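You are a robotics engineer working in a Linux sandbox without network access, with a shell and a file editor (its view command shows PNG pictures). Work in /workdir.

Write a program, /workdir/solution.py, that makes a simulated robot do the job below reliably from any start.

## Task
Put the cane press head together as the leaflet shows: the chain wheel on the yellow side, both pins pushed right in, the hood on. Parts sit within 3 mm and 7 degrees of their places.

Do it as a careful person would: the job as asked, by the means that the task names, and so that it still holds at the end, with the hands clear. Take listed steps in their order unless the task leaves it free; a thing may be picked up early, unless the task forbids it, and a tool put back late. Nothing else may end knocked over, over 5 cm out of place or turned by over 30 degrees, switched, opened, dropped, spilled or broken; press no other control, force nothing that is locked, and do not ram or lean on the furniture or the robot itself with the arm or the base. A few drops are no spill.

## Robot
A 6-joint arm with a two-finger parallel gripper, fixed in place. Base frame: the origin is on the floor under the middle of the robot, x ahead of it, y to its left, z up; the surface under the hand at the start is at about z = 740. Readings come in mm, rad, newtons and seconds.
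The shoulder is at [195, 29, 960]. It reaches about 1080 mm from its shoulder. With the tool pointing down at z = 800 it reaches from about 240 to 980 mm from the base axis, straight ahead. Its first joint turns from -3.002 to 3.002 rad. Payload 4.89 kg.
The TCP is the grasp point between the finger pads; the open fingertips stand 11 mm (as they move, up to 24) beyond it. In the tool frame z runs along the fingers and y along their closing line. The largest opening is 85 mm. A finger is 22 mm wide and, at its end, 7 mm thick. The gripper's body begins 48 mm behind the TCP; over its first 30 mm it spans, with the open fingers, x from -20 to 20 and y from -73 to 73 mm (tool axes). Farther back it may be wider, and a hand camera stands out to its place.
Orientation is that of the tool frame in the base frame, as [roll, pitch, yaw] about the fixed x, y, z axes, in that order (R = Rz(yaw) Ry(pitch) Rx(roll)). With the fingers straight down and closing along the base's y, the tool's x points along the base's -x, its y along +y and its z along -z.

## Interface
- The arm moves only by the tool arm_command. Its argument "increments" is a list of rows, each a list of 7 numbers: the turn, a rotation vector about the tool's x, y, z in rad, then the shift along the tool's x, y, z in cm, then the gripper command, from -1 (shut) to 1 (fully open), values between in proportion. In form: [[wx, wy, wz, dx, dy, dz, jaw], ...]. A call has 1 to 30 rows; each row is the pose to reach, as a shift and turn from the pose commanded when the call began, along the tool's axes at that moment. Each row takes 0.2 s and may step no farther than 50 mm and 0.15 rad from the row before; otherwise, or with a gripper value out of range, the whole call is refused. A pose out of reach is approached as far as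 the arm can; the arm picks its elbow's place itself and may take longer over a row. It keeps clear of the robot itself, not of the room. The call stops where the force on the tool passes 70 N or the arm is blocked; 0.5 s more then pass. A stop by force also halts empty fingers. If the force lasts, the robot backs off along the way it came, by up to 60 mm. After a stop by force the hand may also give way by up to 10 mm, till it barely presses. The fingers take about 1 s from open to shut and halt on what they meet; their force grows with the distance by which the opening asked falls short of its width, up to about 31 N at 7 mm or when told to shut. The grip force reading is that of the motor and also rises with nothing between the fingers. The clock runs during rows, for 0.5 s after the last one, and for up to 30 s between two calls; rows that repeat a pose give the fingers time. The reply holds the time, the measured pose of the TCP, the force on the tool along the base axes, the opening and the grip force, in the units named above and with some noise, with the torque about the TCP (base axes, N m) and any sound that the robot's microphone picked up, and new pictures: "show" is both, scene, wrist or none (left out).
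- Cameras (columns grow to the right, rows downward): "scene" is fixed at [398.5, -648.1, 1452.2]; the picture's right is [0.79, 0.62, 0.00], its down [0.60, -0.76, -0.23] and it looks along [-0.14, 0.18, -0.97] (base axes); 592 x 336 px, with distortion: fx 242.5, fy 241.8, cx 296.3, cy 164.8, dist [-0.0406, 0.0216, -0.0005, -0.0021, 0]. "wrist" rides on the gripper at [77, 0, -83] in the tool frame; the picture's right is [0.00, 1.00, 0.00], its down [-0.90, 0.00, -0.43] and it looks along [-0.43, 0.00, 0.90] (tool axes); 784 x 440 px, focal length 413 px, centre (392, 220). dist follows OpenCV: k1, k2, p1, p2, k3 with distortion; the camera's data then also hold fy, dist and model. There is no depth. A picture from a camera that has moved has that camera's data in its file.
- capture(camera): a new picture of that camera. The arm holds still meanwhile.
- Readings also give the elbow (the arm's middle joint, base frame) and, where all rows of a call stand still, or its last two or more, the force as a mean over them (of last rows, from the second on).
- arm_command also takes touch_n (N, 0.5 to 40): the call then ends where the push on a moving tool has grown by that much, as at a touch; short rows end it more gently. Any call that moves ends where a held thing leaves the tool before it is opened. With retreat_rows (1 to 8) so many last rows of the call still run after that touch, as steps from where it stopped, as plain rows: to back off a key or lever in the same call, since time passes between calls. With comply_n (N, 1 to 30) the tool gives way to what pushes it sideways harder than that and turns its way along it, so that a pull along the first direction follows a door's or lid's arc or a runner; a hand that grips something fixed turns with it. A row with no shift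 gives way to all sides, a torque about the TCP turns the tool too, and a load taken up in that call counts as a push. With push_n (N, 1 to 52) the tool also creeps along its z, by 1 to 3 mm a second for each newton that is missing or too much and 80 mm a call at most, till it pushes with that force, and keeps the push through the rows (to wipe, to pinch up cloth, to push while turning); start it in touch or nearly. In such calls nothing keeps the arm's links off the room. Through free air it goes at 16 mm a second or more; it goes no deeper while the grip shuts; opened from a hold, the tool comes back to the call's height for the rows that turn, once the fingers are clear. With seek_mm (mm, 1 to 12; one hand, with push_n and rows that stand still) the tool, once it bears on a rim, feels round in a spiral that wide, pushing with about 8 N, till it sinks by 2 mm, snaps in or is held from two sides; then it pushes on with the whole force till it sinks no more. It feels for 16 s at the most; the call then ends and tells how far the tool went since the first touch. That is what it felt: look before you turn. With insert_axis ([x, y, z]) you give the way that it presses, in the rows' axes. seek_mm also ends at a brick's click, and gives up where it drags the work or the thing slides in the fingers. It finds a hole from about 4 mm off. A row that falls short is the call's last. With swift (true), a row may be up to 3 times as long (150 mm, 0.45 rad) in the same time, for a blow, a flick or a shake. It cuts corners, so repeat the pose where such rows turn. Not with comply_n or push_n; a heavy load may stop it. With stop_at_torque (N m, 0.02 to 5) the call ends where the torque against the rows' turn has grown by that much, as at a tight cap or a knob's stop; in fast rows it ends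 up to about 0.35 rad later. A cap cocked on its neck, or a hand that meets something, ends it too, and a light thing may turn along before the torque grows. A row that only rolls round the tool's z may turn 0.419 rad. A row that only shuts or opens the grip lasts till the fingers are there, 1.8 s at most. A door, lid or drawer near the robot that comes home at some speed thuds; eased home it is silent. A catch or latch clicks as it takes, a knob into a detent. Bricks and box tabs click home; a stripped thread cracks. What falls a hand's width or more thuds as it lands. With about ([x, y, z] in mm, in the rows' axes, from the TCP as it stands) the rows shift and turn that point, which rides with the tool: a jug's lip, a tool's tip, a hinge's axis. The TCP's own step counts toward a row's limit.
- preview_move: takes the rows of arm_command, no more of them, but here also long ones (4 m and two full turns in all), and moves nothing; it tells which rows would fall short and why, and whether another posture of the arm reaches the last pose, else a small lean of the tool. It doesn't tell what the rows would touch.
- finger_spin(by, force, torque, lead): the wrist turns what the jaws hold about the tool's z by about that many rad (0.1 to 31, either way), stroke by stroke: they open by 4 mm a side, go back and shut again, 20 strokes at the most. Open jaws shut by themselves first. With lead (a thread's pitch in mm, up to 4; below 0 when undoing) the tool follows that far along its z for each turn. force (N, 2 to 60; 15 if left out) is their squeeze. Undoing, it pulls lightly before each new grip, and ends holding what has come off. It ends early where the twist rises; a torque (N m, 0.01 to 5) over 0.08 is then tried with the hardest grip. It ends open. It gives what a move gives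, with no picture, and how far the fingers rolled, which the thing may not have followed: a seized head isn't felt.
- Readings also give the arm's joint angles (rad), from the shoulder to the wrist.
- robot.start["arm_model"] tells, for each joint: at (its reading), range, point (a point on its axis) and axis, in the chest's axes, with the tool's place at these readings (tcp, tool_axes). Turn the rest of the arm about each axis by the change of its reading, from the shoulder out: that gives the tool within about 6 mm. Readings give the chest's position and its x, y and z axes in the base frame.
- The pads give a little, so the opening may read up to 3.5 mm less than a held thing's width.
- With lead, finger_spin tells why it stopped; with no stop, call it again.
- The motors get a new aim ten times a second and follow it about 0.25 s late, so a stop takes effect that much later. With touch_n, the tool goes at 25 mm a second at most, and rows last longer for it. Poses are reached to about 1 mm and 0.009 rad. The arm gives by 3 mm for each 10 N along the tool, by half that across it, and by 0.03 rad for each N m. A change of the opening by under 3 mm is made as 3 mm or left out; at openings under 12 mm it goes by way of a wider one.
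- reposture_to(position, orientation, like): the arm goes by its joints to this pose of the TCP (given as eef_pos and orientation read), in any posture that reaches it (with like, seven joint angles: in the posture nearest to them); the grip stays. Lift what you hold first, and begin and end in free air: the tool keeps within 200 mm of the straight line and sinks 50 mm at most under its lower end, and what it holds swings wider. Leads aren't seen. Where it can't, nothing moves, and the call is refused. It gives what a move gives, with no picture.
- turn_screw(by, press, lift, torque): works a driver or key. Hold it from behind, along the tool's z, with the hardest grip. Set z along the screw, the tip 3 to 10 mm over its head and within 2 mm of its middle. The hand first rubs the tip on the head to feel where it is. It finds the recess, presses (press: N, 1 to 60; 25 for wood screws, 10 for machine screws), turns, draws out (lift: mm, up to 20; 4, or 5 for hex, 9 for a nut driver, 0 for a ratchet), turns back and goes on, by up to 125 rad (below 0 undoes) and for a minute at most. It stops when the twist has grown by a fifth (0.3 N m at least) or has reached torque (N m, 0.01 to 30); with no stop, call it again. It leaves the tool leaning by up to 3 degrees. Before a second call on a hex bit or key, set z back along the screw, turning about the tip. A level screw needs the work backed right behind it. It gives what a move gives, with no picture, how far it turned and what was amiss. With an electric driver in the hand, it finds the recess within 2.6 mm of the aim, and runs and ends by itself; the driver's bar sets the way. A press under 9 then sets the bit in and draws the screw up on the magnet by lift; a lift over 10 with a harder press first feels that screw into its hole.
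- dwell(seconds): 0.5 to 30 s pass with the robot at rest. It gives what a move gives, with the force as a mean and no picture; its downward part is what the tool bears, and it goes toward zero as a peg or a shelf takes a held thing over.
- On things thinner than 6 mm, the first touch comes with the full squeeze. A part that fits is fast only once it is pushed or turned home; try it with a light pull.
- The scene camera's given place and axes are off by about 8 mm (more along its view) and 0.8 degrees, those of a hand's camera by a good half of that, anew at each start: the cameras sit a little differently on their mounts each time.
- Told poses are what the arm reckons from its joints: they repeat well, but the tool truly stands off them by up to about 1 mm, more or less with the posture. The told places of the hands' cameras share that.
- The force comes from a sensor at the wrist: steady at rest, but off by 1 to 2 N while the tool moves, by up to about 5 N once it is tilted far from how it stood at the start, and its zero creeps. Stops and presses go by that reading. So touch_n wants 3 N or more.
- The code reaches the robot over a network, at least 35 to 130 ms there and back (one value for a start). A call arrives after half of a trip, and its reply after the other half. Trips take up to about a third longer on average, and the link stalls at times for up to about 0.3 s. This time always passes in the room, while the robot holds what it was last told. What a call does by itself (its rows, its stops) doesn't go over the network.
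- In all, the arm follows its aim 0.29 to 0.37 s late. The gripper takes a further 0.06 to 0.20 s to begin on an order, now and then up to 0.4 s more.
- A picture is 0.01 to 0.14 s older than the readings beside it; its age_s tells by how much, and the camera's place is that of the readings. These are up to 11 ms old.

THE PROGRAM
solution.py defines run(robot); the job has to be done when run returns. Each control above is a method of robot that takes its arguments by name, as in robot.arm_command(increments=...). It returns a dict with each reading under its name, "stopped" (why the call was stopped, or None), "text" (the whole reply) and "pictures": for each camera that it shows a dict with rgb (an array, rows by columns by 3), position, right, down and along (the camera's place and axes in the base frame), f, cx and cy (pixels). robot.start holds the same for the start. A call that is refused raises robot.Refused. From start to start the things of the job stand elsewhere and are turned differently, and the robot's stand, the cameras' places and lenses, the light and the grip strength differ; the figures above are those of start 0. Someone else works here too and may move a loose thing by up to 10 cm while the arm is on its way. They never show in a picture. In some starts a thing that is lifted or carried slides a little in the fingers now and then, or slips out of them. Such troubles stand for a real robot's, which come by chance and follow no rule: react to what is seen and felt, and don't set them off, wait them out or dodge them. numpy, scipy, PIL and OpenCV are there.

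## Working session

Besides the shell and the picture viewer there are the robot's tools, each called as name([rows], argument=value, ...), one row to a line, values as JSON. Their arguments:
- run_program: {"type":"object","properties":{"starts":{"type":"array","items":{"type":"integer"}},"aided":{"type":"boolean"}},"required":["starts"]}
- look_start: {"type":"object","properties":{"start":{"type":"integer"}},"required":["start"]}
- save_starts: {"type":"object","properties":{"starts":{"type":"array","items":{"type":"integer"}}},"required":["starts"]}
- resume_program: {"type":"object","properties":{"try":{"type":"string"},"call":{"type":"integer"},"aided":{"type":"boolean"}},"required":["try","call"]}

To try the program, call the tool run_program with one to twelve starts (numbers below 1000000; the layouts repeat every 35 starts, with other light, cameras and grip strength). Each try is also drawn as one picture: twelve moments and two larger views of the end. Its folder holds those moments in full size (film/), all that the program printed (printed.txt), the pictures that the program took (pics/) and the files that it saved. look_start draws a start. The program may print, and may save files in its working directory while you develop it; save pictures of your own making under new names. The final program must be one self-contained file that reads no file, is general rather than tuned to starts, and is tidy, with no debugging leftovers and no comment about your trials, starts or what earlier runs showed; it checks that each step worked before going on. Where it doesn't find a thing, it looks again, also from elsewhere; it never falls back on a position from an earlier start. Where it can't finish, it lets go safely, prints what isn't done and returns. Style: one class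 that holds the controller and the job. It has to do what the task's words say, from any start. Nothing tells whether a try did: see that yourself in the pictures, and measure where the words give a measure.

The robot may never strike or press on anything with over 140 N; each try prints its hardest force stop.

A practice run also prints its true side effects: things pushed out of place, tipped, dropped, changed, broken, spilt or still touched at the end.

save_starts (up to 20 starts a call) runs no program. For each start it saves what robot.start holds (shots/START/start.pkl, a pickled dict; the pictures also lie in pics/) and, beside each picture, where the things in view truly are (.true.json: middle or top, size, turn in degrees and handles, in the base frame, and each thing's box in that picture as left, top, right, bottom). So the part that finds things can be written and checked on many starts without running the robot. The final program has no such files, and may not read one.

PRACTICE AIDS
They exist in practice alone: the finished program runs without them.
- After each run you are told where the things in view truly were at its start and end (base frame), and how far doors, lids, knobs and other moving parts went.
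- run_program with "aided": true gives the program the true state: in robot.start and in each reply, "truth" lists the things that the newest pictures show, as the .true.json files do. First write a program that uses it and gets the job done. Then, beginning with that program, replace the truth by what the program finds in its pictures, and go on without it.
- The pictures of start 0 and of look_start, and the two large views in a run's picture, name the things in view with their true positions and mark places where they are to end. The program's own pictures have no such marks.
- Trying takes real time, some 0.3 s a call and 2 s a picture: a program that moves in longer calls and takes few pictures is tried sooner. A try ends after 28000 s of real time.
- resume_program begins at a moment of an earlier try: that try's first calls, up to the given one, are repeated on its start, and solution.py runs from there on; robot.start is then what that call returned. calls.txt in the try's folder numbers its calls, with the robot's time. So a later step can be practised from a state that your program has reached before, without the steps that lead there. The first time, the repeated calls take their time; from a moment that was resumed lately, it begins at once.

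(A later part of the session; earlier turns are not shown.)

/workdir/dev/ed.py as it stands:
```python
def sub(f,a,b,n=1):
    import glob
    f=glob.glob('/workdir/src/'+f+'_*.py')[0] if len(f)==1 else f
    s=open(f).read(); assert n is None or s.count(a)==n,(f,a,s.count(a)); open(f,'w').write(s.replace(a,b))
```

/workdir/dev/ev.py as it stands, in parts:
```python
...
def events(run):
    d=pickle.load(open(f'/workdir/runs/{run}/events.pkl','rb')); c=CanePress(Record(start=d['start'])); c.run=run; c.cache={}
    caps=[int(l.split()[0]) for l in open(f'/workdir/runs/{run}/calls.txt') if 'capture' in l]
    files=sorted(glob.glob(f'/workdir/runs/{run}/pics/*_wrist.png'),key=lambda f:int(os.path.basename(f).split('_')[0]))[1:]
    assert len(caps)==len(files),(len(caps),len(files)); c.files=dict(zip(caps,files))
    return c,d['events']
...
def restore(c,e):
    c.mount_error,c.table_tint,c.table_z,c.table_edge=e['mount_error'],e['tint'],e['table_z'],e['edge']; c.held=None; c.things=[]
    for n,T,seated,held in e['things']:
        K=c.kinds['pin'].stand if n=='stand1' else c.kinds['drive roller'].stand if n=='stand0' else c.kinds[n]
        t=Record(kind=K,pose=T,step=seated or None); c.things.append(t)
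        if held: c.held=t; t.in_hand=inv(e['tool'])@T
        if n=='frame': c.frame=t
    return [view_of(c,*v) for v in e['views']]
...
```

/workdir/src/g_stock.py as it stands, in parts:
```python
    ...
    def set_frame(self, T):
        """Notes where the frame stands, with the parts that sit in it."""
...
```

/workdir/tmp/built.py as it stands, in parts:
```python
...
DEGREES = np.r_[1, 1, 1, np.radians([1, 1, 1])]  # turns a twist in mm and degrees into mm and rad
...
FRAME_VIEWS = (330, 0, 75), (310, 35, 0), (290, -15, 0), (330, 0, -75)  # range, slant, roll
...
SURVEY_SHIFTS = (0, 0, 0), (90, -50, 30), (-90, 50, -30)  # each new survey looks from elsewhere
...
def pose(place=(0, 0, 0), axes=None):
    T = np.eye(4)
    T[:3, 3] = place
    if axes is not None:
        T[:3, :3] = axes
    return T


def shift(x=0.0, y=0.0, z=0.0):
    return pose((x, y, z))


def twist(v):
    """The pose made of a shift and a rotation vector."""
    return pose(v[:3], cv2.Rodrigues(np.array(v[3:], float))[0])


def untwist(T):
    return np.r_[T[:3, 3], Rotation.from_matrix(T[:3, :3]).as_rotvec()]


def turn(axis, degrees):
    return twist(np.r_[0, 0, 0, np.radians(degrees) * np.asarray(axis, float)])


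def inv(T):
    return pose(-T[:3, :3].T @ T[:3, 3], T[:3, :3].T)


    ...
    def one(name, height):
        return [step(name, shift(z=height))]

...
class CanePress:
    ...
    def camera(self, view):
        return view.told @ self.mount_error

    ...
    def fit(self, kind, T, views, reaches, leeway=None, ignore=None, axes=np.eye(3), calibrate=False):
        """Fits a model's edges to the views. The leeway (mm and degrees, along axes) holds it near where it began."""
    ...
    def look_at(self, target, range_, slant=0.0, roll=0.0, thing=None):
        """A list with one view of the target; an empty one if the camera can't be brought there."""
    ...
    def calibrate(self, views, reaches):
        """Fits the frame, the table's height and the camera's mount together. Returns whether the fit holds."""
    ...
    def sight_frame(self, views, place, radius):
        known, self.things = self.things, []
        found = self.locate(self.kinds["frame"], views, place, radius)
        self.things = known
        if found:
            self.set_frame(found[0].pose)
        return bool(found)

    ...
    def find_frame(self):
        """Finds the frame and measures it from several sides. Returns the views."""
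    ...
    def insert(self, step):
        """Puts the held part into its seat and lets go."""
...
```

```bash
cd /workdir; cat src/d_arm.py src/f_plan.py
```

```text
class CanePress:
    """The robot's controller, its picture of the table, and the job."""

    def __init__(self, robot):
        self.robot = robot
        self.reply = robot.start
        self.aim = self.measured()
        self.opening = 85.0
        self.arm = self.read_arm(robot.start)
        self.mount = inv(self.aim) @ told_camera(robot.start["pictures"]["wrist"])
        self.mount_error = np.eye(4)
        self.table_z = TABLE_GUESS
        self.table_tint = TABLE_TINT
        self.table_edge = None
        self.kinds = make_kinds()
        self.frame = None
        self.things = []
        self.held = None
        self.way_out = None
        self.steps = leaflet_steps()
        self.surveys = 0

    # ------------------------------------------------------------------------------------ kinematics

    @staticmethod
    def read_arm(start):
        model = start["arm_model"]
        chest = pose(start["chest position"], np.transpose(start["chest axes"]))
        used = np.flatnonzero(np.linalg.norm(model["axis"], axis=1) > 0.5)
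        tool = pose(model["tcp"], Rotation.from_matrix(np.transpose(model["tool_axes"])).as_matrix())
        return Record(at=np.array(model["at"])[used], range=np.array(model["range"])[used], tool=chest @ tool,
                      point=apply(chest, model["point"])[used], axis=unit(model["axis"] @ chest[:3, :3].T)[used])

    def forward(self, q):
        """Tool poses, joint places and joint axes for rows of joint angles."""
        T = np.tile(np.eye(4), (len(q), 1, 1))
        points, axes = np.zeros((2, len(q), 6, 3))
        for j, (point, axis) in enumerate(zip(self.arm.point, self.arm.axis)):
            points[:, j], axes[:, j] = T[:, :3, :3] @ point + T[:, :3, 3], T[:, :3, :3] @ axis
            joint = np.tile(np.eye(4), (len(q), 1, 1))
            joint[:, :3, :3] = Rotation.from_rotvec(np.outer(q[:, j] - self.arm.at[j], axis)).as_matrix()
            joint[:, :3, 3] = point - joint[:, :3, :3] @ point
            T = T @ joint
        return T @ self.arm.tool, points, axes

    def joints(self, poses):
        """Joint angles for tool poses, elbow up, and whether each pose is reached with room to spare."""
        poses = np.reshape(poses, (-1, 4, 4))
        out = poses[:, :2, 3] - self.arm.point[0, :2]
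        bearing = np.arctan2(out[:, 1], out[:, 0]) - 0.17
        q = np.tile([0.0, 0.4, 1.5, 1.9, np.pi / 2, 0.0], (len(poses), 1))
        q[:, 0], q[:, 5] = bearing, bearing - np.arctan2(-poses[:, 1, 0], -poses[:, 0, 0])
        for _ in range(14):
            T, points, axes = self.forward(q)
            twist_left = Rotation.from_matrix(poses[:, :3, :3] @ T[:, :3, :3].transpose(0, 2, 1)).as_rotvec()
            error = np.hstack([(poses[:, :3, 3] - T[:, :3, 3]) / 400, twist_left])
            if np.abs(error).max() < 1e-5:
                break
            J = np.concatenate([np.cross(axes, T[:, None, :3, 3] - points) / 400, axes], axis=2)
            step = np.linalg.solve(J @ J.transpose(0, 2, 1) + 1e-4 * np.eye(6), J @ error[..., None])[..., 0]
            q += step / np.maximum(1, np.abs(step).max(1, keepdims=True) / 0.5)
            q[:, 2] = np.maximum(q[:, 2], 0.1)
        q[:, 5] = (q[:, 5] + np.pi) % (2 * np.pi) - np.pi
        inside = ((q > self.arm.range[:, 0] + 0.15) & (q < self.arm.range[:, 1] - 0.15)).all(1)
        return q, inside & (np.abs(error).max(1) < 2e-3) & (q[:, 2] > 0.2) & (np.sin(q[:, 4]) > 0.35)

    def outward(self, place):
        """The level direction from the robot to a place."""
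        return unit((place - self.arm.point[0]) * (1, 1, 0))

    # ------------------------------------------------------------------------------------- clearance

    def clearance(self, points, ignore=None, reach=30.0):
        """The least distance, up to reach, from the points to the table and the things on it."""
        least = min(reach, points[:, 2].min() - self.table_z)
        bounds = box(*np.c_[points.min(0), points.max(0)].ravel())
        for thing in self.things:
            if thing is self.held or thing is ignore:
                continue
            to_thing, low, high = inv(thing.pose), thing.kind.body.low - least, thing.kind.body.high + least
            corners = apply(to_thing, bounds)
            if (corners.max(0) > low).all() and (corners.min(0) < high).all():
                local = apply(to_thing, points)
                near = ((local > low) & (local < high)).all(1)
                if near.any():
                    least = min(least, distance(thing.kind.body, local[near]).min())
            if least < 0:
                break
        return least

    def hand_room(self, T, opening, ignore=None):
        """Clearance of the hand at a pose. Small things are also tried against the fingers, point by point."""
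        body = hand(round(opening))
        least = self.clearance(apply(T, body.skin), ignore, 12.0)
        for thing in self.others(ignore):
            if 0 < least and thing is not self.held and gap(thing.pose, T)[0] < 70 + thing.kind.size / 2 < 170:
                least = min(least, distance(body, apply(inv(T) @ thing.pose, thing.kind.skin)).min())
        return least

    def arm_room(self, q):
        """Clearance of the forearm and the wrist, taken as a chain of balls."""
        _, points, axes = self.forward(np.reshape(q, (-1, 6)))
        points[:, 5] += axes[:, 5] * ((points[:, 4] - points[:, 5]) * axes[:, 5]).sum(1, keepdims=True)
        balls = np.linspace(points[:, 2:5], points[:, 3:6], 8).reshape(-1, 3)
        return self.clearance(balls, reach=LINK_RADIUS + 30) - LINK_RADIUS

    def room(self, T):
        """Clearance of the hand as it is now, with what it holds, at a pose."""
        points = hand(round(self.width())).skin
        if self.held:
            points = np.vstack([points, apply(self.held.in_hand, self.held.kind.skin)])
        return self.clearance(apply(T, points))

    # ---------------------------------------------------------------------------------------- motion

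    def measured(self):
        return pose(self.reply["eef_pos"], Rotation.from_euler("xyz", self.reply["orientation"]).as_matrix())

    def width(self):
        return self.reply["opening"] if self.held else self.opening

    def follow(self, poses, **options):
        """Runs through the poses, a row each. Returns False if the arm was stopped on the way."""
        while poses:
            rows = [untwist(inv(self.aim) @ poses[0])]
            if np.linalg.norm(rows[0][:3]) > 49 or np.linalg.norm(rows[0][3:]) > 0.148:
                poses = [self.aim @ twist(rows[0] / 2)] + poses
                continue
            for T in poses[1:30]:
                row = untwist(inv(self.aim) @ T)
                if np.linalg.norm(row[3:] - rows[-1][3:]) > 0.149:
                    break
                rows.append(row)
            jaw = self.opening / 42.5 - 1
            increments = [[float(v) for v in (*row[3:], *row[:3] / 10, jaw)] for row in rows]
            self.reply = self.robot.arm_command(increments=increments, **options)
            wanted, poses = poses[len(rows) - 1], poses[len(rows):]
            miss = untwist(inv(wanted) @ self.measured())
            arrived = not self.reply["stopped"] and np.linalg.norm(miss[:3]) < 8
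            trust = 0 if options else 0.4 if np.linalg.norm(miss[:3]) < 1.3 else 0.9
            self.aim = wanted @ twist(miss * trust) if arrived else self.measured()
            if self.held and self.opening == 0:
                self.mind_grip()
            if not arrived:
                return False
        return True

    def mind_grip(self):
        """Keeps the held part's pose up to date, and notices when it has left the fingers."""
        self.held.pose = self.measured() @ self.held.in_hand
        if self.reply["opening"] < self.held.grip.width - 6 or (self.reply["stopped"] and self.reply["opening"] < 1):
            thing, self.held = self.held, None
            self.forget(thing)
            raise RuntimeError(f"the {thing.kind.name} slipped out of the fingers")

    def forget(self, thing):
        self.things = [other for other in self.things if other is not thing]

    def line(self, T, step=30.0, **options):
        """A straight move."""
        v = untwist(inv(self.aim) @ T)
        n = int(max(np.linalg.norm(v[:3]) / step, np.linalg.norm(v[3:]) / 0.1)) + 1
        return self.follow([self.aim @ twist(v * i / n) for i in range(1, n + 1)], **options)

    def creep(self, T, touch, slow_start=0.0, slow_end=0.0):
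        """A straight move that ends at a touch, slowest over its first and last stretches (mm)."""
        v = untwist(inv(self.aim) @ T)
        length, done, poses = max(np.linalg.norm(v[:3]), 0.1), 0.0, []
        while done < length:
            slow = done < slow_start or done > length - slow_end - 0.01
            done = min(length, done + 1.4 if slow else min(done + 12, length - slow_end))
            poses.append(self.aim @ twist(v * done / length))
        return self.follow(poses, touch_n=touch)

    def set_fingers(self, opening):
        self.opening = min(opening, 85.0)
        self.follow([self.aim])

    def leg(self, q0, q1):
        """Rows from one posture to another, starting and ending gently."""
        poses = self.forward(np.linspace(q0, q1, 41))[0]
        steps = np.array([gap(a, b) for a, b in zip(poses, poses[1:])])
        effort = np.r_[0, np.cumsum((steps / (47, 7.9)).max(1) + 1e-9)]
        n = int(effort[-1] + 1.1) + 1
        pace = np.cumsum(np.minimum(1, 0.45 * np.minimum(np.arange(n) + 1, n - np.arange(n))))
        share = np.interp(pace / pace[-1] * effort[-1], effort, np.linspace(0, 1, 41))
        return q0 + np.outer(share, q1 - q0)

    def raised(self, T, height):
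        """The pose lifted to at least this height over the table, and drawn in as far as the arm needs."""
        T = moved(T, Z * max(0, self.table_z + height - T[2, 3]))
        options = [moved(T, -self.outward(T[:3, 3]) * d) for d in range(0, 300, 15)]
        return options[self.joints(options)[1].argmax()]

    def travel(self, T):
        """Goes to a pose by the lowest way that keeps clear of everything."""
        ends = self.room(self.aim), self.room(T)
        best = None
        for height in (0, 130, 190, 250, 300, 350, 420):
            way = [self.aim] + [self.raised(S, height) for S in (self.aim, T) if S[2, 3] < self.table_z + height - 5] + [T]
            stops = self.joints(way)[0]
            q = np.vstack([self.leg(a, b) for a, b in zip(stops, stops[1:])])
            fine = np.vstack([(np.vstack([stops[:1], q[:-1]]) + q) / 2, q[:-1]])
            spare = self.arm_room(fine) - 10
            for S in self.forward(fine)[0]:
                wanted = min(TRAVEL_ROOM, *(end - 2 + 0.15 * gap(S, E)[0] for end, E in zip(ends, (self.aim, T))))
                spare = min(spare, self.room(S) - wanted)
                if best and spare < best[0]:
                    break
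            if best is None or spare > best[0]:
                best = spare, q
            if spare >= 0:
                break
        if best[0] < -10:
            raise RuntimeError("no clear way for the arm")
        if not self.follow(list(self.forward(best[1])[0][:-1]) + [T, T]):
            raise RuntimeError("the arm was stopped on its way")

    def viewpoint(self, target, range_, slant=0.0, roll=0.0, thing=None):
        """A tool pose from which the camera looks at the target, as near as can be to the range and slant asked for."""
        out = self.outward(target)
        side = np.cross(Z, out)
        options, best = [], (np.inf, None)
        for extra, further, bank in itertools.product(range(0, 45, 7), (0, 60, 120), (0, 20, -20)):
            T = turn(out, bank) @ turn(side, -slant - extra) @ tool_pose((0, 0, 0), side, -Z) @ turn(Z, roll)
            camera = T @ self.mount
            T = moved(T, target - camera[:3, 2] * (range_ + further) - camera[:3, 3])
            options.append((extra / 7 + further / 80 + abs(bank) / 8, T))
        options.sort(key=lambda option: option[0])
        for (cost, T), q, reached in zip(options, *self.joints([T for _, T in options])):
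            if reached and cost < best[0] and self.room(T) > TRAVEL_ROOM and self.arm_room(q) > TRAVEL_ROOM:
                cost += 10 * self.hidden_share(thing, (T @ self.mount)[:3, 3]) if thing else 0
                best = min(best, (cost, T), key=lambda option: option[0])
        return best[1]

    def hidden_share(self, thing, eye):
        points = apply(thing.pose, thing.kind.skin[::7])
        return np.mean(np.any([hides(other.kind.body, apply(inv(other.pose), points), apply(inv(other.pose), eye), 0)
                               for other in self.others(thing) if other.kind.name != "stand"], axis=0))

    # -------------------------------------------------------------------------------------- planning

    def reachable(self, paths):
        """For each list of tool poses: whether the arm reaches them all, and its joints at the first."""
        paths = np.array(paths).reshape(len(paths), -1, 4, 4)
        q, reached = self.joints(paths)
        return reached.reshape(len(paths), -1).all(1), q[::paths.shape[1]]

    @staticmethod
    def cramp(room):
        return max(0.0, 7 - room) ** 2 / 12

    @staticmethod
    def strain(q):
        """The cost of a posture: a wrist rolled far round, an elbow stretched out."""
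        return abs(q[5] - q[0]) / 8 + 3 * max(0.0, 0.5 - q[2])

    def grips_in_reach(self, kind, P):
        """The grips that the arm can bring to a part at this pose, with what each would cost in the open."""
        usable = [grip for grip in kind.grips if lean(P @ grip.pose) < MOST_LEAN]
        tools = [P @ grip.pose for grip in usable]
        reached, q = self.reachable([[T, T @ shift(z=-BACK_OFF), moved(T, LIFT * Z)] for T in tools])
        return [Record(grip=grip, tool=T, joints=joints, opening=None, cost=grip.cost + lean(T) / 30 + self.strain(joints))
                for grip, T, ok, joints in zip(usable, tools, reached, q) if ok]

    def has_room(self, thing, pick):
        """Whether the hand can get to a grip. The first call settles how wide to open, and adds to the cost."""
        if pick.opening is None:
            pick.opening, T, options = 0, pick.tool, []
            closed = self.hand_room(T, pick.grip.width, thing)
            if closed > WORK_ROOM and self.arm_room(pick.joints) > 10:
                closed = min(closed, *(self.hand_room(moved(T, Z * up), pick.grip.width, thing) for up in (LIFT / 2, LIFT)))
                for extra, cost in ((16, 0.0), (9, 0.8)):
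                    opening = max(pick.grip.width + extra, 13)
                    room = min(closed, *(self.hand_room(T @ shift(z=-back), opening, thing) for back in (0, 15, 30, BACK_OFF)))
                    options += [(cost + self.cramp(room), opening)] * bool(room > WORK_ROOM)
                    if room > 6:
                        break
            if options:
                pick.cost, pick.opening = pick.cost + min(options)[0], min(options)[1]
        return pick.opening > 0

    @staticmethod
    def run_in(kind, step):
        """How far out of its seat a part is clear of the frame."""
        corners = apply(step.seat, kind.body.corners)
        return (POST_TOP - corners[:, 2].min() if step.way[2] else corners[:, 1].max() + POST_FACE) + 9

    def seat_option(self, thing, step, T, width, least_room=WORK_ROOM):
        """How far short of the seated tool pose T the hand has to let go, and what that costs; None if it can't."""
        out = -self.frame.pose[:3, :3] @ step.way
        run_in, last = self.run_in(thing.kind, step), 12.0
        if not thing.kind.slide and self.hand_room(T, width, thing) < least_room:
            return None
        reached, q = self.reachable([[moved(T, out * d) for d in (0, run_in / 2, run_in + HOVER)]])
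        if not reached[0] or self.arm_room(q[0]) < 10:
            return None
        rooms, short = [], run_in
        while short > 0:
            lower = max(0, short - np.clip(last - 2, 2, 10))
            last = min(self.hand_room(moved(T, out * lower), w, thing) for w in (width, width + RELEASE))
            if last < least_room + 1.5 * bool(thing.kind.slide):
                break
            rooms, short = rooms + [last], lower
        if short > min(thing.kind.slide, max(0, run_in - 35)):
            return None
        room = np.percentile(rooms, 40) if short else min(rooms)
        return Record(short=short, cost=self.cramp(room) + short / 25 + lean(T) / 15 + self.strain(q[0]))

    def plan_direct(self, thing, step, picks):
        """The best way from where the part lies straight into its seat, or None."""
        spins = [turn(X, angle) for angle in range(-40, 41, 10)] if thing.kind.spins else [np.eye(4)]
        seats = [step.seat @ S @ spin for S in thing.kind.symmetry for spin in spins]
        pairs = [(pick.cost + lean(seat @ pick.grip.pose) / 15, pick, seat) for pick in picks for seat in seats
                 if lean(seat @ pick.grip.pose) < 37]
        best = None
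        for least, pick, seat in sorted(pairs, key=lambda pair: pair[0]):
            if best and least > best.cost - 0.3 - best.short / 25:
                break
            if pick.opening != 0:
                option = self.seat_option(thing, step, self.frame.pose @ seat @ pick.grip.pose, pick.grip.width)
                if option and self.has_room(thing, pick) and (best is None or pick.cost + option.cost < best.cost):
                    best = Record(pick=pick, seat=seat, cost=pick.cost + option.cost, short=option.short)
        return best

    def free_spots(self, thing):
        """Level places within easy reach where a part can be put down, the roomiest first."""
        grid = np.mgrid[-520:521:20, -320:201:20, 0:1].reshape(3, -1).T
        places = np.array([p for p in apply(self.frame.pose, grid)
                           if self.on_table(p, 30 + thing.kind.size / 2) and 420 < np.linalg.norm(p[:2]) < 850])
        room = np.full(len(places), 130.0)
        for other in self.things:
            if other.kind.name == "board":
                local = np.abs(apply(inv(other.pose), places)[:, :2]) - other.kind.body.high[:2]
                room[np.abs(local.max(1)) < thing.kind.size / 2 + 12] = 0
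            elif other is not thing:
                near = cKDTree(apply(other.pose, other.kind.skin)[:, :2]).query(places[:, :2])[0]
                room = np.minimum(room, near * (0.7 if other.kind.size > FIXTURE_SIZE else 1))
        spots = []
        for k in np.argsort(np.linalg.norm(places - thing.pose[:3, 3], axis=1) / 25 - room):
            if room[k] > thing.kind.size / 2 + 12 and len(spots) < 4 and all(gap(pose(places[k]), pose(s))[0] > 70 for s in spots):
                spots.append(places[k])
        return spots

    def plan_rest(self, thing, picks):
        """A pick and a free spot that leave the part as upright as can be, and handy for the next grip."""
        kind = thing.kind
        picks = list(itertools.islice((p for p in sorted(picks, key=lambda p: p.cost) if self.has_room(thing, p)), 50))
        spins = [turn(X, angle) for angle in (0, 20, -20)] if kind.spins else [np.eye(4)]
        tail = kind.tilts[-1] if kind.spins else np.eye(4)
        rests = [tail @ rest @ S @ spin for rest in kind.rests for S in kind.symmetry for spin in spins]
        options = []
        for rank, spot in enumerate(self.free_spots(thing)):
            out = self.outward(spot)
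            for rest, yaw in itertools.product(rests, range(0, 360, 30)):
                P = self.stood(kind, spot, turn(Z, yaw) @ rest)
                top = max((P @ kind.symmetry)[:, :3, 2], key=lambda axis: axis[2] - 0.1 * axis @ out)
                upset = 0 if kind.spins else round(1 - top[2])
                awkward = 1 + top @ out if upset == 1 else abs(P[:3, 0] @ out) / 2
                options += [(20 * upset + 2 * awkward + rank / 2 + pick.cost + lean(P @ pick.grip.pose) / 30, pick, P)
                            for pick in picks if lean(P @ pick.grip.pose) < MOST_LEAN]
        for _, pick, P in sorted(options, key=lambda option: option[0]):
            T = P @ pick.grip.pose
            if self.hand_room(T, pick.grip.width + RELEASE, thing) > WORK_ROOM:
                reached, q = self.reachable([[T, T @ shift(z=-BACK_OFF), moved(T, LIFT * Z)]])
                if reached[0] and self.has_room(thing, Record(grip=pick.grip, tool=T, joints=q[0], opening=None, cost=0)):
                    return Record(pick=pick, rest=P)
        return None
```

```bash
cd /workdir; cat src/b_models.py
```

```text
# --------------------------------------------------------------------------------------------- models
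# The frame's origin is on the table under its middle, with x towards the yellow cheek and y away from
# the lettering. Parts have their origin in the middle, pins in their head; rollers and pins lie along x.

CHEEK, POST_FACE, POST_TOP, SLOT_FLOOR, HOLE_HEIGHT = 60.0, 30.0, 166.0, 38.0, 142.8
BOARD_TOP, BASE_TOP = 10.0, 12.0
LETTERING = box(-48, 48, -60, -38, 12, 12)
PIN_SHOULDER, PIN_TIP = 9.0, 77.0


def frame_pieces():
    post = np.vstack([box(52, 68, 13, POST_FACE, 12, POST_TOP - 4), box(56, 64, 17, 26, POST_TOP - 1, POST_TOP)])
    base = np.vstack([plate(99.6, 61.6, 3, 0, 11.4), box(-69, 69, -34, 34, 0, 12)])
    return ([base] + mirrored(post, X, Y) + mirrored(box(52, 68, -13, 13, 12, SLOT_FLOOR), X)
            + mirrored(box(-30, 30, 30, 33, 12, 15.5), Y))


def bearing_pieces(height, top_groove, bottom_groove):
    h, r = height / 2, 7.5
    arc = [(r * np.cos(a), r * np.sin(a)) for a in np.linspace(0, np.pi, 7)]
    strips = [np.array([(x, y, z) for x in (-12.8, 12.8) for y, depth in pair
                        for z in (depth * bottom_groove - h, h - depth * top_groove)]) for pair in zip(arc, arc[1:])]
    return strips + mirrored(box(-12.8, 12.8, r, 12.2, -h, h), Y) + mirrored(box(8.8, 12.8, 12.2, 17, -h, h), X, Y)


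def pan_pieces():
    def ring(inset, z):
        corners = plate(43.9 - inset, 27.9 - inset, 6 - inset, z, z)[np.arange(32) % 8 < 4]
        return corners[np.argsort(np.arctan2(corners[:, 1], corners[:, 0]))]

    floor = np.vstack([ring(3.2 * (1 - np.sin(a)), -6.8 - 3.2 * np.cos(a)) for a in np.linspace(0, np.pi / 2, 4)])
    wall = np.array([ring(inset, z) for inset in (0, 2) for z in (-6.8, 9.3)])
    return [floor] + [np.vstack([wall[:, k - 1], wall[:, k]]) for k in range(16)]


def roller_pieces(chain_wheel):
    pieces = [lathe([(-46, 18), (-44, 20), (44, 20), (46, 18)], 24), lathe([(-77, 7), (77, 7)], 16)]
    return pieces + [lathe([(77, 20), (81.5, 20)], 24)] * chain_wheel


def pin_pieces():
    return [lathe([(-9, 8), (-7, 10), (PIN_SHOULDER - 1, 10), (PIN_SHOULDER, 9)]),
            lathe([(PIN_SHOULDER, 3), (PIN_TIP - 5, 3), (PIN_TIP, 0.6)], 12)]


def hood_pieces():
    knob = [lathe([(-1.5, 9.5), (2, 13), (16, 13), (19, 10)]), lathe([(-7.5, 6), (-1.5, 6)], 12)]
    return [plate(72.5, 34.5, 2.5, -19, -7.5)] + [apply(turn(Y, -90), p) for p in knob]


def leaflet_pieces():
    return [np.vstack([box(-210, 210, -96, 96, 0, 0), box(-210, 210, 56, 58, 265, 265)])]


def fingertip(opening):
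    """How far the fingertips stand beyond the TCP: the fingers swing on links."""
    return np.sqrt(56.6 ** 2 - (opening / 2 - 5.4) ** 2) - 31.8


@lru_cache(maxsize=None)
def hand(opening):
    """The gripper and its cameras in the tool frame, with points on them for collision checks."""
    h, tip = opening / 2, fingertip(opening)
    finger = [box(-11, 11, h, h + 7.5, tip - 38, tip), box(-8, 8, h + 7, h + 13.5, tip - 40, tip - 5),
              np.vstack([box(-19.5, 19.5, h + 1, h + 14, tip - 50, tip - 39), box(-19.5, 19.5, 7, 19, -85, -75)]),
              np.vstack([box(-19.5, 19.5, h + 7, h + 30, tip - 54, tip - 41), box(-19.5, 19.5, 40, 62 + h / 5, -95, -72)])]
    palm = np.vstack([box(-19, 19, -21, 21, -50, -48), box(-19, 19, -43, 43, -100, -72)])
    base = apply(turn(Y, 90), lathe([(96, 38), (200, 40)], 12))
    camera = apply(shift(83, 0, -104) @ turn(Y, -25.5), box(-14, 14, -14, 14, -14, 14))
    stalk = np.vstack([box(36, 38, -6, 6, -134, -120), box(70, 72, -6, 6, -118, -104)])
    gripper = [p for piece in finger for p in mirrored(piece, Y)] + [palm]
    body = solid(gripper)
    body.skin = skin(solid(gripper + [base, camera, stalk, box(-57, -30, -21, 21, -130, -84)]), 6.0)
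    return body


def grips(tip, closing, down, width, leans=(0,), cost=0.0, sides=(1, -1)):
    """Grips with the fingertips' middle at a point of the part, leaning about the closing line."""
    approaches = [apply(turn(closing, angle), down) for angle in leans]
    return [Record(pose=tool_pose(tip - approach * fingertip(width), closing * side, approach), width=width, cost=cost)
            for approach in approaches for side in sides]


def bearing_grips(height):
    half, found = np.array([12.8, 17, height / 2]), []
    for end, (overlap, cost) in itertools.product((Z, -Z), ((12, 0), (8.5, 0.5))):
        found += grips(end * (half[2] - overlap), X, -end, 25.6, (0, 8, -8, 16, -16, 25, -25, 35, -35), cost)
    for (closing, cost), angle, less in itertools.product(((X, 1), (Y, 1), (Z, 2)), np.arange(0, 360, 7.5), (0, 5)):
        approach = apply(turn(closing, angle), np.roll(closing, 1))
        spare = half - 3.5 - 11 * np.abs(np.cross(closing, approach))
        depth = min(4, *(spare[k] / abs(approach[k]) for k in range(3) if abs(approach[k]) > 0.3)) - less
        found += grips(approach * depth, closing, approach, 2 * half @ closing, cost=cost + max(0, 1 - depth) / 4)
    return found


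def pan_grips():
    leans, found = (0, 10, -10, 20, -20, 30, -30, 40, -40), []
    for x, (z, cost) in itertools.product((0, 8, -8, 11, -11, 25, -25), ((-2, 0), (2, 0.6))):
        found += grips(np.array([x, 0, z]), Y, -Z, 56, leans if abs(x) in (0, 25) else (0, 4, -4), cost + abs(x) / 50)
    for wall in (43.2 * X, -43.2 * X, 27.2 * Y, -27.2 * Y):
        found += grips(wall + Z, unit(wall), -Z, 1.7, leans, 3)
    return found


def roller_grips():
    found = []
    for spin, (depth, cost) in itertools.product(range(-40, 41, 10), ((12, 0), (8, 0.5), (5, 1.2))):
        across, down = apply(turn(X, spin), [Y, -Z])
        for x in (9, -9, 11, -11):
            found += grips(x * X + depth * down, across, down, 40, cost=cost + abs(x) / 30, sides=[-np.sign(x)])
        found += grips(depth * down, across, down, 40, cost=cost)
        for x in (0, 22, -22) if depth == 5 else ():
            found += grips(x * X + depth * down, across, down, 40, (10, -10, 20, -20, 30, -30, 45, -45), cost + abs(x) / 15)
    return found


def pin_grips():
    found = []
    for spin, (depth, cost) in itertools.product((0, 15, -15, 30, -30), ((9, 0), (5.5, 0.6))):
        across, down = apply(turn(X, spin), [Y, -Z])
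        for angle in (0, -12, -24, -36, 15):
            approach = apply(turn(across, angle), down)
            tip = approach * depth + X * (PIN_SHOULDER - 2.5 - 11 * np.cos(np.radians(angle)) - depth * max(0, approach[0]))
            found += grips(tip, across, approach, 20, cost=cost + (angle > 0), sides=(1,))
    return found


def hood_grips():
    return [grip for yaw, angle in itertools.product(range(0, 180, 30), (0, 12, -12, 24, -24, 36, -36))
            for grip in grips(Z * (11 * np.sin(np.radians(abs(angle))) - 2), apply(turn(Z, yaw), X), -Z, 26, (angle,),
                              np.sin(np.radians(yaw)) / 2)]


def make_kind(name, pieces, patches, spacing, symmetry=(), **traits):
    """A kind of thing.

    patches: convex pieces and their colours; symmetry: turns that leave it the same; rests and tilts: how it
    may lie; offsets: how far it may be from the ground under its blob; spins: whether it is round about x;
    slide: how far it may run down its guides when let go; deck: the height of its top, if parts may lie on it;
    snug: how near its seat it should come to lie.
    """
    body = solid(pieces, spacing)
    kind = Record(name=name, body=body, patches=patches, symmetry=np.array([np.eye(4), *symmetry]), grips=[],
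                  skin=skin(body, max(4.0, spacing)), size=float(np.linalg.norm(body.high - body.low)),
                  rests=[np.eye(4)], tilts=[np.eye(4)], offsets=[0 * Z], spins=False, slide=0, stand=None, deck=0, snug=2.3)
    vars(kind).update(traits)
    return kind


def tilts(degrees):
    return [np.eye(4)] + [turn(axis, degrees) for axis in (X, -X, Y, -Y)]


def bearing_kind(name, colour, height, top_groove, bottom_groove):
    symmetry = [turn(Z, 180)] + [turn(X, 180), turn(Y, 180)] * (top_groove == bottom_groove)
    patch = box(-12.3, 12.3, -16, 16, 0.5 - height / 2, height / 2 - 0.5)
    return make_kind(name, bearing_pieces(height, top_groove, bottom_groove), [(colour, patch)], 2.5, symmetry,
                     rests=[np.eye(4), turn(X, 90), turn(Y, 90), turn(X, 180)], tilts=tilts(22),
                     grips=bearing_grips(height), slide=60)


def make_kinds():
    half = [turn(Z, 180)]
    frame, drive, pin, hood, leaflet = frame_pieces(), roller_pieces(True), pin_pieces(), hood_pieces(), leaflet_pieces()
    rim = mirrored(box(70, 99, -61, 61, 0, 11.4), X) + mirrored(box(-70, 70, 34, 61, 0, 11.4), Y)
    paint = [("green", piece) for piece in rim] + [("yellow" if post[0, 0] > 0 else "green", post) for post in frame[1:5]]
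    board = box(-130, 130, -150, 150, 0, BOARD_TOP)
    steel = [("pale", piece) for piece in drive[:2]]
    roller_stand = make_kind("stand", mirrored(box(52, 68, -16, 16, -28, 0), X), [], 8)
    pin_stand = make_kind("stand", [box(11.5, 21, -10, 10, -19, 1), box(61, 72, -10, 10, -19, 1)], [], 8)
    roller = dict(offsets=[0 * Z, 8 * Z], spins=True, grips=roller_grips(), stand=roller_stand)
    kinds = [make_kind("frame", frame, paint, 5, deck=BASE_TOP, offsets=np.mgrid[-45:46:45, -45:46:45, 0:1].reshape(3, -1).T),
             make_kind("leaflet", leaflet, [("paper", leaflet[0])], 14),
             make_kind("board", [board], [("wood", board)], 12, half, deck=BOARD_TOP),
             make_kind("hood", hood, [("pale", plate(72.5, 34.5, 2.5, -8, -7.5)), ("dark", hood[1])], 4, half,
                       tilts=tilts(10), grips=hood_grips()),
             make_kind("drive roller", drive, steel + [("dark", drive[2])], 4, **roller),
             make_kind("plain roller", drive[:2], steel, 4, half, **roller),
             make_kind("pan", pan_pieces(), [("pale", plate(44, 28, 5, 9, 10))], 4, half, tilts=tilts(11), grips=pan_grips(), snug=1.6),
             make_kind("pin", pin, [("red", pin[0]), ("pale", pin[1])], 3, tilts=[np.eye(4), turn(Y, 6)], offsets=[0 * Z, 9 * Z],
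                       spins=True, grips=pin_grips(), stand=pin_stand),
             bearing_kind("nylon bearing", "pale", 42, 1, 1),
             bearing_kind("cap bearing", "dark", 36, 0, 1),
             bearing_kind("bronze bearing", "bronze", 22, 1, 0)]
    return {kind.name: kind for kind in kinds}


def leaflet_steps():
    """The parts in the leaflet's order, each with its seat in the frame and the way in which it goes in."""
    def step(name, seat, way=-Z):
        return Record(name=name, seat=seat, way=way, part=None, done=False)

    def one(name, height):
        return [step(name, shift(z=height))]

    def pair(name, height):
        return [step(name, shift(x, 0, height)) for x in (CHEEK, -CHEEK)]

    pins = [step("pin", shift(x, -POST_FACE - PIN_SHOULDER, HOLE_HEIGHT) @ turn(Z, 90), Y) for x in (CHEEK, -CHEEK)]
    return (one("pan", 23) + pair("bronze bearing", 49) + one("drive roller", 59.5) + pair("nylon bearing", 81)
            + one("plain roller", 101.5) + pair("cap bearing", 120) + pins + one("hood", 177))
```

```bash
cd /workdir; export OMP_NUM_THREADS=1 OPENBLAS_NUM_THREADS=1; PYTHONPATH=dev python - <<'E'
from ed import sub
sub('g','''    def circle_frame(self):
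        return [view for how in FRAME_VIEWS for view in self.look_at(self.frame.pose[:3, 3] + 80 * Z, *how)]
''','''    def calibrate_afresh(self, views):
        """The camera's mount may be off by more than a fit can reach, so the fit is begun from several mounts."""
        before, place = self.mount_error, self.frame.pose[:3, 3]
        for x, y in itertools.product((0, 7, -7), repeat=2):
            self.mount_error = before @ shift(x, y)
            if self.sight_frame(views, place, 100) and self.calibrate(views, (12, 8, 6, 4, 3, 2, 2, 1.5, 1.5)):
                return True
        self.mount_error = before
        return False

    def circle_frame(self):
        place, more_roll = self.frame.pose[:3, 3] + 80 * Z, self.variation[2] / 2
        return [view for range_, slant, roll in FRAME_VIEWS for view in self.look_at(place, range_, slant, roll + more_roll)]
''')
sub('g','''            views = self.look_at(guess, 440, -10)
''','''            views = self.look_at(guess, 440, -10, self.variation[2])
''')
sub('g','''                if self.sight_frame(views, self.frame.pose[:3, 3], 100) and self.calibrate(views, (12, 8, 6, 4, 3, 2, 2, 1.5, 1.5)):
''','''                if self.calibrate_afresh(views):
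''')
sub('g','''        views = self.find_frame()
        dx, dy, roll = SURVEY_SHIFTS[self.surveys % len(SURVEY_SHIFTS)]
        self.surveys += 1
''','''        dx, dy, roll = self.variation = next(self.variations)
        views = self.find_frame()
''')
sub('d','''        self.surveys = 0
''','''        self.variations = itertools.cycle(SURVEY_SHIFTS)
        self.variation = SURVEY_SHIFTS[0]
''')
E
cat > tmp/n9.py <<'E'
import sys; sys.path.insert(0,'/workdir/dev')
from ev import *
np.set_printoptions(precision=2,suppress=True,linewidth=200)
rng=np.random.default_rng(int(sys.argv[1]))
for r in sorted(glob.glob('runs/015*/events.pkl'))[int(sys.argv[1])::2]:
    c,E=events(r.split('/')[1])
    e=[x for x in E if x['tag']=='fit' and x['kind']=='frame'][0]
    true=E[-1]['mount_error'] if '19' not in r else twist(np.array([-4.08,-4.52,5.18,0.48,-0.47,0.04])*DEGREES)
    for k in range(5):
        V=restore(c,e); 
        err=twist(rng.normal(size=6)*np.array([3.8,3.8,6,.3,.3,.4])*1.8*DEGREES)
        V=[Record(**vars(v)) for v in V]
        for v in V: v.told=v.told@true@inv(err)
        c.mount_error=np.eye(4); c.table_z=740.; t=time.time(); ok=c.calibrate_afresh(V)
        d=untwist(err)/DEGREES; lat=np.hypot(d[0]+d[4]*5.7,d[1]-d[3]*5.7)
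        print(r.split('/')[1],ok,'lat %.0f z %.0f'%(lat,d[2]),untwist(inv(err)@c.mount_error)/DEGREES,'%.1fs'%(time.time()-t),flush=True)
E
python tmp/n9.py 0 > tmp/a0.txt & python tmp/n9.py 1 > tmp/a1.txt; wait; cat tmp/a0.txt tmp/a1.txt
```

```text
015_start16 True lat 1 z 7 [ 0.12  0.25 -0.02  0.04 -0.03 -0.03] 3.5s
015_start16 True lat 13 z -8 [ 0.09  0.23  0.02  0.04 -0.03 -0.03] 6.1s
015_start16 False lat 18 z -13 [15.97  1.47 13.38  0.4   0.29  0.23] 20.4s
015_start16 True lat 3 z -1 [ 0.1   0.23  0.    0.04 -0.03 -0.02] 2.0s
015_start16 True lat 6 z -8 [ 0.1   0.24  0.02  0.05 -0.03 -0.03] 1.9s
015_start18 True lat 7 z -2 [ 0.53 -0.25  0.04 -0.01 -0.08  0.08] 2.0s
015_start18 True lat 10 z 8 [ 8.09  4.03  1.87  0.31 -0.35  0.23] 1.9s
015_start18 True lat 15 z 3 [-11.51  -0.57   0.06  -0.02  -0.1    0.07] 4.9s
015_start18 True lat 18 z 4 [-12.89  -5.1   -2.65  -0.05   0.61  -0.33] 3.8s
015_start18 True lat 12 z 5 [  9.14 -10.45  -7.42   0.11  -0.26   0.15] 5.6s
015_start20 True lat 7 z 19 [ 0.02  0.38 -0.48  0.01 -0.04 -0.15] 1.9s
015_start20 False lat 19 z 7 [-10.9   -8.79  -7.03   1.19  -0.03  -0.49] 16.1s
015_start20 True lat 5 z 20 [-0.06  0.41 -0.49  0.02 -0.03 -0.18] 2.0s
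015_start20 True lat 16 z 2 [ 0.02  0.35 -0.44  0.01 -0.04 -0.15] 3.7s
015_start20 True lat 11 z 6 [-0.    0.37 -0.46  0.01 -0.04 -0.17] 12.6s
015_start22 True lat 13 z -5 [-0.1   0.26 -0.07  0.04  0.01 -0.11] 3.5s
015_start22 True lat 3 z -14 [-0.15  0.29 -0.05  0.05  0.02 -0.11] 1.9s
015_start22 True lat 5 z 9 [-0.14  0.29 -0.11  0.05  0.02 -0.11] 1.9s
015_start22 True lat 16 z -6 [-0.01  0.24 -0.1   0.04 -0.   -0.07] 12.1s
015_start22 True lat 10 z 15 [-0.14  0.26 -0.11  0.04  0.02 -0.11] 1.8s
015_start24 True lat 11 z 1 [-3.64 -1.84 -1.26  0.1   0.1  -0.11] 1.9s
015_start24 True lat 14 z -6 [-0.1   0.21 -0.31  0.05  0.02 -0.05] 12.5s
015_start24 True lat 9 z -0 [-6.73 -3.   -2.03  0.16  0.34 -0.26] 1.9s
015_start24 True lat 17 z 4 [22.89 -0.3  -0.39 -0.03  0.02 -0.09] 9.9s
015_start24 True lat 2 z -21 [-0.12  0.22 -0.27  0.05  0.02 -0.07] 5.4s
015_start17 True lat 11 z 4 [ 0.31 -0.18 -0.24 -0.06 -0.05  0.23] 3.1s
015_start17 True lat 5 z 4 [ 0.37 -0.18 -0.26 -0.06 -0.06  0.23] 2.9s
015_start17 True lat 6 z -5 [ 0.37 -0.18 -0.25 -0.06 -0.06  0.25] 2.2s
015_start17 True lat 2 z 0 [ 0.41 -0.15 -0.25 -0.06 -0.07  0.22] 3.4s
015_start17 False lat 21 z -2 [18.58 12.86  1.98  0.23 -0.12 -0.16] 22.9s
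015_start19 False lat 22 z -4 [-14.45   7.8    3.84  -1.1   -0.35  -0.48] 18.2s
015_start19 True lat 14 z 2 [-0.    0.02  0.02  0.    0.    0.02] 6.2s
015_start19 True lat 7 z -1 [ 0.    0.01 -0.01  0.    0.    0.01] 2.0s
015_start19 True lat 11 z 3 [-0.01 -0.01 -0.01  0.    0.01  0.02] 4.1s
015_start19 True lat 8 z 10 [-0.06  0.02 -0.05  0.    0.01 -0.  ] 1.8s
015_start21 True lat 5 z -11 [ 0.07  0.32 -0.84 -0.01 -0.04  0.05] 2.0s
015_start21 True lat 7 z -18 [ 0.15  0.28 -0.8  -0.01 -0.06  0.07] 1.9s
015_start21 True lat 7 z 3 [ 0.16  0.27 -0.87 -0.02 -0.05  0.1 ] 2.0s
015_start21 True lat 7 z 8 [ 0.06  0.31 -0.89 -0.02 -0.04  0.06] 2.1s
015_start21 True lat 9 z -7 [ 0.05  0.28 -0.84 -0.02 -0.04  0.04] 2.0s
015_start23 True lat 10 z -1 [ 0.11 -0.19 -0.11 -0.01 -0.05  0.11] 2.0s
015_start23 True lat 3 z -15 [ 0.07 -0.2  -0.06 -0.01 -0.04  0.09] 5.8s
015_start23 True lat 5 z 13 [ 0.1  -0.2  -0.13 -0.02 -0.04  0.11] 1.8s
015_start23 True lat 11 z -7 [ 0.02 -0.18 -0.05 -0.01 -0.03  0.08] 7.0s
015_start23 True lat 3 z -8 [ 0.04 -0.2  -0.08 -0.01 -0.03  0.09] 1.8s
015_start25 False lat 22 z -27 [-11.19  10.45  26.32  -0.33  -1.38   0.72] 15.9s
015_start25 True lat 11 z -9 [-0.3   0.29 -0.04  0.1   0.06 -0.06] 12.8s
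015_start25 True lat 6 z -2 [-0.31  0.33 -0.06  0.1   0.06 -0.04] 2.0s
015_start25 True lat 12 z -12 [-0.33  0.3  -0.02  0.1   0.06 -0.07] 7.3s
015_start25 True lat 6 z -2 [-0.35  0.31 -0.04  0.1   0.07 -0.05] 3.0s
```

```bash
cd /workdir; export OMP_NUM_THREADS=1 OPENBLAS_NUM_THREADS=1; PYTHONPATH=dev python - <<'E'
from ed import sub
import re
s=open('src/g_stock.py').read()
a=s.index('    def calibrate_afresh'); b=s.index('    def circle_frame')
s=s[:a]+'''    def calibrate_afresh(self, views):
        """Calibrates with no good value for the mount yet. How single views disagree about the frame's place gives one."""
        kind, before, place = self.frame.kind, self.mount_error, self.frame.pose[:3, 3]
        rows, fits = [np.c_[np.zeros((3, 3)), np.eye(3) / 10, np.zeros(3)]], []
        for view in views:
            if self.sight_frame([view], place, 100):
                fits.append(self.fit(kind, self.frame.pose, [view], (14, 10, 6, 4, 3, 2), (30, 30, 20, 1, 1, 10), self.frame))
                rows.append(np.c_[np.eye(3), -self.camera(view)[:3, :3], fits[-1].pose[:3, 3]] * fits[-1].support ** 2)
        if len(fits) > 2:
            rows = np.vstack(rows)
            place, offset = np.linalg.lstsq(rows[:, :6], rows[:, 6], rcond=None)[0].reshape(2, 3)
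            ahead = max(fits, key=lambda found: found.support).pose[:3, 0]
            self.mount_error = before @ pose(offset)
            self.set_frame(pose(place) @ turn(Z, np.degrees(np.arctan2(ahead[1], ahead[0]))))
            if self.calibrate(views, (12, 8, 6, 4, 3, 2, 2, 1.5, 1.5)):
                return True
        self.mount_error = before
        return False

'''+s[b:]
open('src/g_stock.py','w').write(s)
E
sed -i 's/^    for k in range(5):/    f0=c.fit\n    def f1(*a,**k):\n        r=f0(*a,**k)\n        if k.get("calibrate") or (len(a)>4 and a[4] and a[4][2]==20): S.append(round(r.support,2))\n        return r\n    c.fit=f1\n    for k in range(5):\n        S=[]/; s/,flush=True/,np.array(S),flush=True/' tmp/n9.py
python tmp/n9.py 0 > tmp/a0.txt & python tmp/n9.py 1 > tmp/a1.txt; wait; cat tmp/a0.txt tmp/a1.txt
```

```text
015_start16 True lat 1 z 7 [ 0.13  0.25 -0.02  0.05 -0.04 -0.02] 2.3s [0.68 0.78 0.75 0.77 0.74]
015_start16 True lat 13 z -8 [ 0.09  0.22  0.01  0.04 -0.03 -0.03] 2.4s [0.68 0.77 0.75 0.77 0.74]
015_start16 True lat 18 z -13 [ 0.22  0.24  0.    0.05 -0.05  0.  ] 2.3s [0.68 0.78 0.75 0.76 0.74]
015_start16 True lat 3 z -1 [ 0.11  0.23 -0.01  0.04 -0.03 -0.02] 2.7s [0.68 0.78 0.76 0.77 0.74]
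015_start16 True lat 6 z -8 [ 0.09  0.24  0.02  0.05 -0.03 -0.03] 2.2s [0.68 0.78 0.75 0.77 0.74]
015_start18 True lat 7 z -2 [ 0.51 -0.23  0.05 -0.   -0.07  0.09] 2.8s [0.74 0.8  0.72 0.67 0.74]
015_start18 True lat 10 z 8 [ 0.46 -0.23  0.03 -0.01 -0.06  0.08] 2.5s [0.74 0.8  0.72 0.67 0.74]
015_start18 True lat 15 z 3 [ 0.42 -0.23  0.04 -0.   -0.06  0.07] 2.9s [0.74 0.8  0.72 0.67 0.74]
015_start18 True lat 18 z 4 [ 0.38 -0.25  0.06 -0.01 -0.05  0.07] 2.4s [0.74 0.8  0.72 0.67 0.73]
015_start18 True lat 12 z 5 [ 0.49 -0.22  0.02 -0.   -0.07  0.09] 2.4s [0.74 0.8  0.72 0.67 0.74]
015_start20 True lat 7 z 19 [ 0.01  0.38 -0.47  0.01 -0.04 -0.16] 2.1s [0.67 0.73 0.69 0.7  0.68]
015_start20 True lat 19 z 7 [ 0.05  0.35 -0.45  0.01 -0.05 -0.15] 2.2s [0.67 0.72 0.69 0.7  0.68]
015_start20 True lat 5 z 20 [-0.08  0.4  -0.47  0.01 -0.03 -0.18] 2.2s [0.67 0.73 0.69 0.69 0.68]
015_start20 True lat 16 z 2 [ 0.02  0.35 -0.46  0.01 -0.04 -0.15] 2.2s [0.67 0.73 0.69 0.69 0.68]
015_start20 True lat 11 z 6 [-0.02  0.35 -0.46  0.   -0.04 -0.17] 2.3s [0.67 0.73 0.69 0.69 0.68]
015_start22 True lat 13 z -5 [-0.12  0.24 -0.07  0.04  0.02 -0.11] 2.2s [0.71 0.77 0.7  0.71 0.71]
015_start22 True lat 3 z -14 [-0.14  0.28 -0.05  0.05  0.02 -0.11] 2.6s [0.71 0.78 0.7  0.71 0.71]
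015_start22 True lat 5 z 9 [-0.13  0.28 -0.09  0.05  0.02 -0.11] 2.5s [0.7  0.78 0.7  0.7  0.71]
015_start22 True lat 16 z -6 [ 0.01  0.24 -0.09  0.04 -0.01 -0.07] 2.2s [0.7  0.78 0.7  0.7  0.71]
015_start22 True lat 10 z 15 [-0.15  0.27 -0.11  0.04  0.02 -0.11] 2.1s [0.7  0.41 0.7  0.71 0.71]
015_start24 True lat 11 z 1 [-0.09  0.21 -0.32  0.05  0.02 -0.06] 2.1s [0.7  0.76 0.71 0.72 0.72]
015_start24 True lat 14 z -6 [-0.09  0.2  -0.31  0.05  0.02 -0.06] 2.1s [0.7  0.76 0.71 0.72 0.71]
015_start24 True lat 9 z -0 [-0.08  0.19 -0.31  0.04  0.01 -0.07] 2.1s [0.7  0.76 0.71 0.72 0.72]
015_start24 True lat 17 z 4 [-0.07  0.17 -0.34  0.04  0.01 -0.05] 2.1s [0.7  0.76 0.71 0.72 0.71]
015_start24 True lat 2 z -21 [-0.12  0.21 -0.27  0.05  0.02 -0.07] 2.2s [0.7  0.76 0.71 0.72 0.71]
015_start17 True lat 11 z 4 [ 0.31 -0.18 -0.24 -0.06 -0.05  0.23] 2.3s [0.73 0.81 0.72 0.67 0.68]
015_start17 True lat 5 z 4 [ 0.34 -0.18 -0.26 -0.06 -0.06  0.24] 2.4s [0.73 0.81 0.72 0.67 0.68]
015_start17 True lat 6 z -5 [ 0.38 -0.17 -0.25 -0.06 -0.06  0.25] 2.3s [0.73 0.81 0.72 0.67 0.68]
015_start17 True lat 2 z 0 [ 0.37 -0.16 -0.25 -0.06 -0.06  0.24] 2.2s [0.73 0.81 0.72 0.67 0.68]
015_start17 True lat 21 z -2 [ 0.45 -0.13 -0.26 -0.05 -0.07  0.25] 3.4s [0.73 0.81 0.72 0.67 0.68]
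015_start19 True lat 22 z -4 [-0.12 -0.03  0.07 -0.    0.02 -0.01] 2.2s [0.62 0.68 0.67 0.62 0.61]
015_start19 True lat 14 z 2 [ 0.02  0.03 -0.01  0.    0.    0.01] 2.2s [0.63 0.69 0.66 0.62 0.61]
015_start19 True lat 7 z -1 [ 0.    0.02 -0.01  0.    0.    0.01] 2.2s [0.62 0.69 0.66 0.63 0.62]
015_start19 True lat 11 z 3 [-0.01 -0.01 -0.02 -0.    0.01  0.01] 2.2s [0.62 0.69 0.66 0.62 0.61]
015_start19 True lat 8 z 10 [-0.06  0.02 -0.02  0.    0.01  0.  ] 2.2s [0.62 0.69 0.66 0.62 0.61]
015_start21 True lat 5 z -11 [ 0.06  0.29 -0.84 -0.02 -0.04  0.04] 2.6s [0.71 0.74 0.72 0.65 0.66]
015_start21 True lat 7 z -18 [ 0.16  0.26 -0.79 -0.02 -0.06  0.07] 2.6s [0.71 0.74 0.72 0.65 0.66]
015_start21 True lat 7 z 3 [ 0.16  0.29 -0.88 -0.02 -0.06  0.08] 2.6s [0.7  0.74 0.72 0.65 0.66]
015_start21 True lat 7 z 8 [ 0.07  0.31 -0.88 -0.01 -0.04  0.05] 2.7s [0.71 0.74 0.72 0.65 0.66]
015_start21 True lat 9 z -7 [ 0.07  0.27 -0.82 -0.02 -0.04  0.05] 2.5s [0.71 0.74 0.72 0.65 0.66]
015_start23 True lat 10 z -1 [ 0.11 -0.18 -0.1  -0.01 -0.05  0.11] 2.4s [0.69 0.71 0.69 0.67 0.67]
015_start23 True lat 3 z -15 [ 0.06 -0.19 -0.07 -0.01 -0.04  0.09] 2.2s [0.69 0.71 0.69 0.67 0.68]
015_start23 True lat 5 z 13 [ 0.12 -0.2  -0.11 -0.02 -0.05  0.11] 2.3s [0.69 0.71 0.69 0.67 0.67]
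015_start23 True lat 11 z -7 [ 0.03 -0.17 -0.06 -0.01 -0.03  0.08] 2.1s [0.71 0.69 0.67 0.68]
015_start23 True lat 3 z -8 [ 0.06 -0.2  -0.06 -0.01 -0.04  0.09] 2.2s [0.69 0.7  0.69 0.67 0.68]
015_start25 True lat 22 z -27 [-0.27  0.32  0.04  0.11  0.05 -0.04] 2.2s [0.67 0.74 0.61 0.66 0.66]
015_start25 True lat 11 z -9 [-0.33  0.28 -0.04  0.1   0.06 -0.06] 2.6s [0.67 0.74 0.61 0.66 0.65]
015_start25 True lat 6 z -2 [-0.31  0.32 -0.06  0.1   0.06 -0.06] 2.5s [0.67 0.74 0.61 0.66 0.66]
015_start25 True lat 12 z -12 [-0.32  0.32 -0.02  0.1   0.06 -0.07] 2.6s [0.67 0.74 0.61 0.66 0.66]
015_start25 True lat 6 z -2 [-0.31  0.31 -0.07  0.1   0.06 -0.06] 2.6s [0.67 0.74 0.61 0.66 0.66]
```

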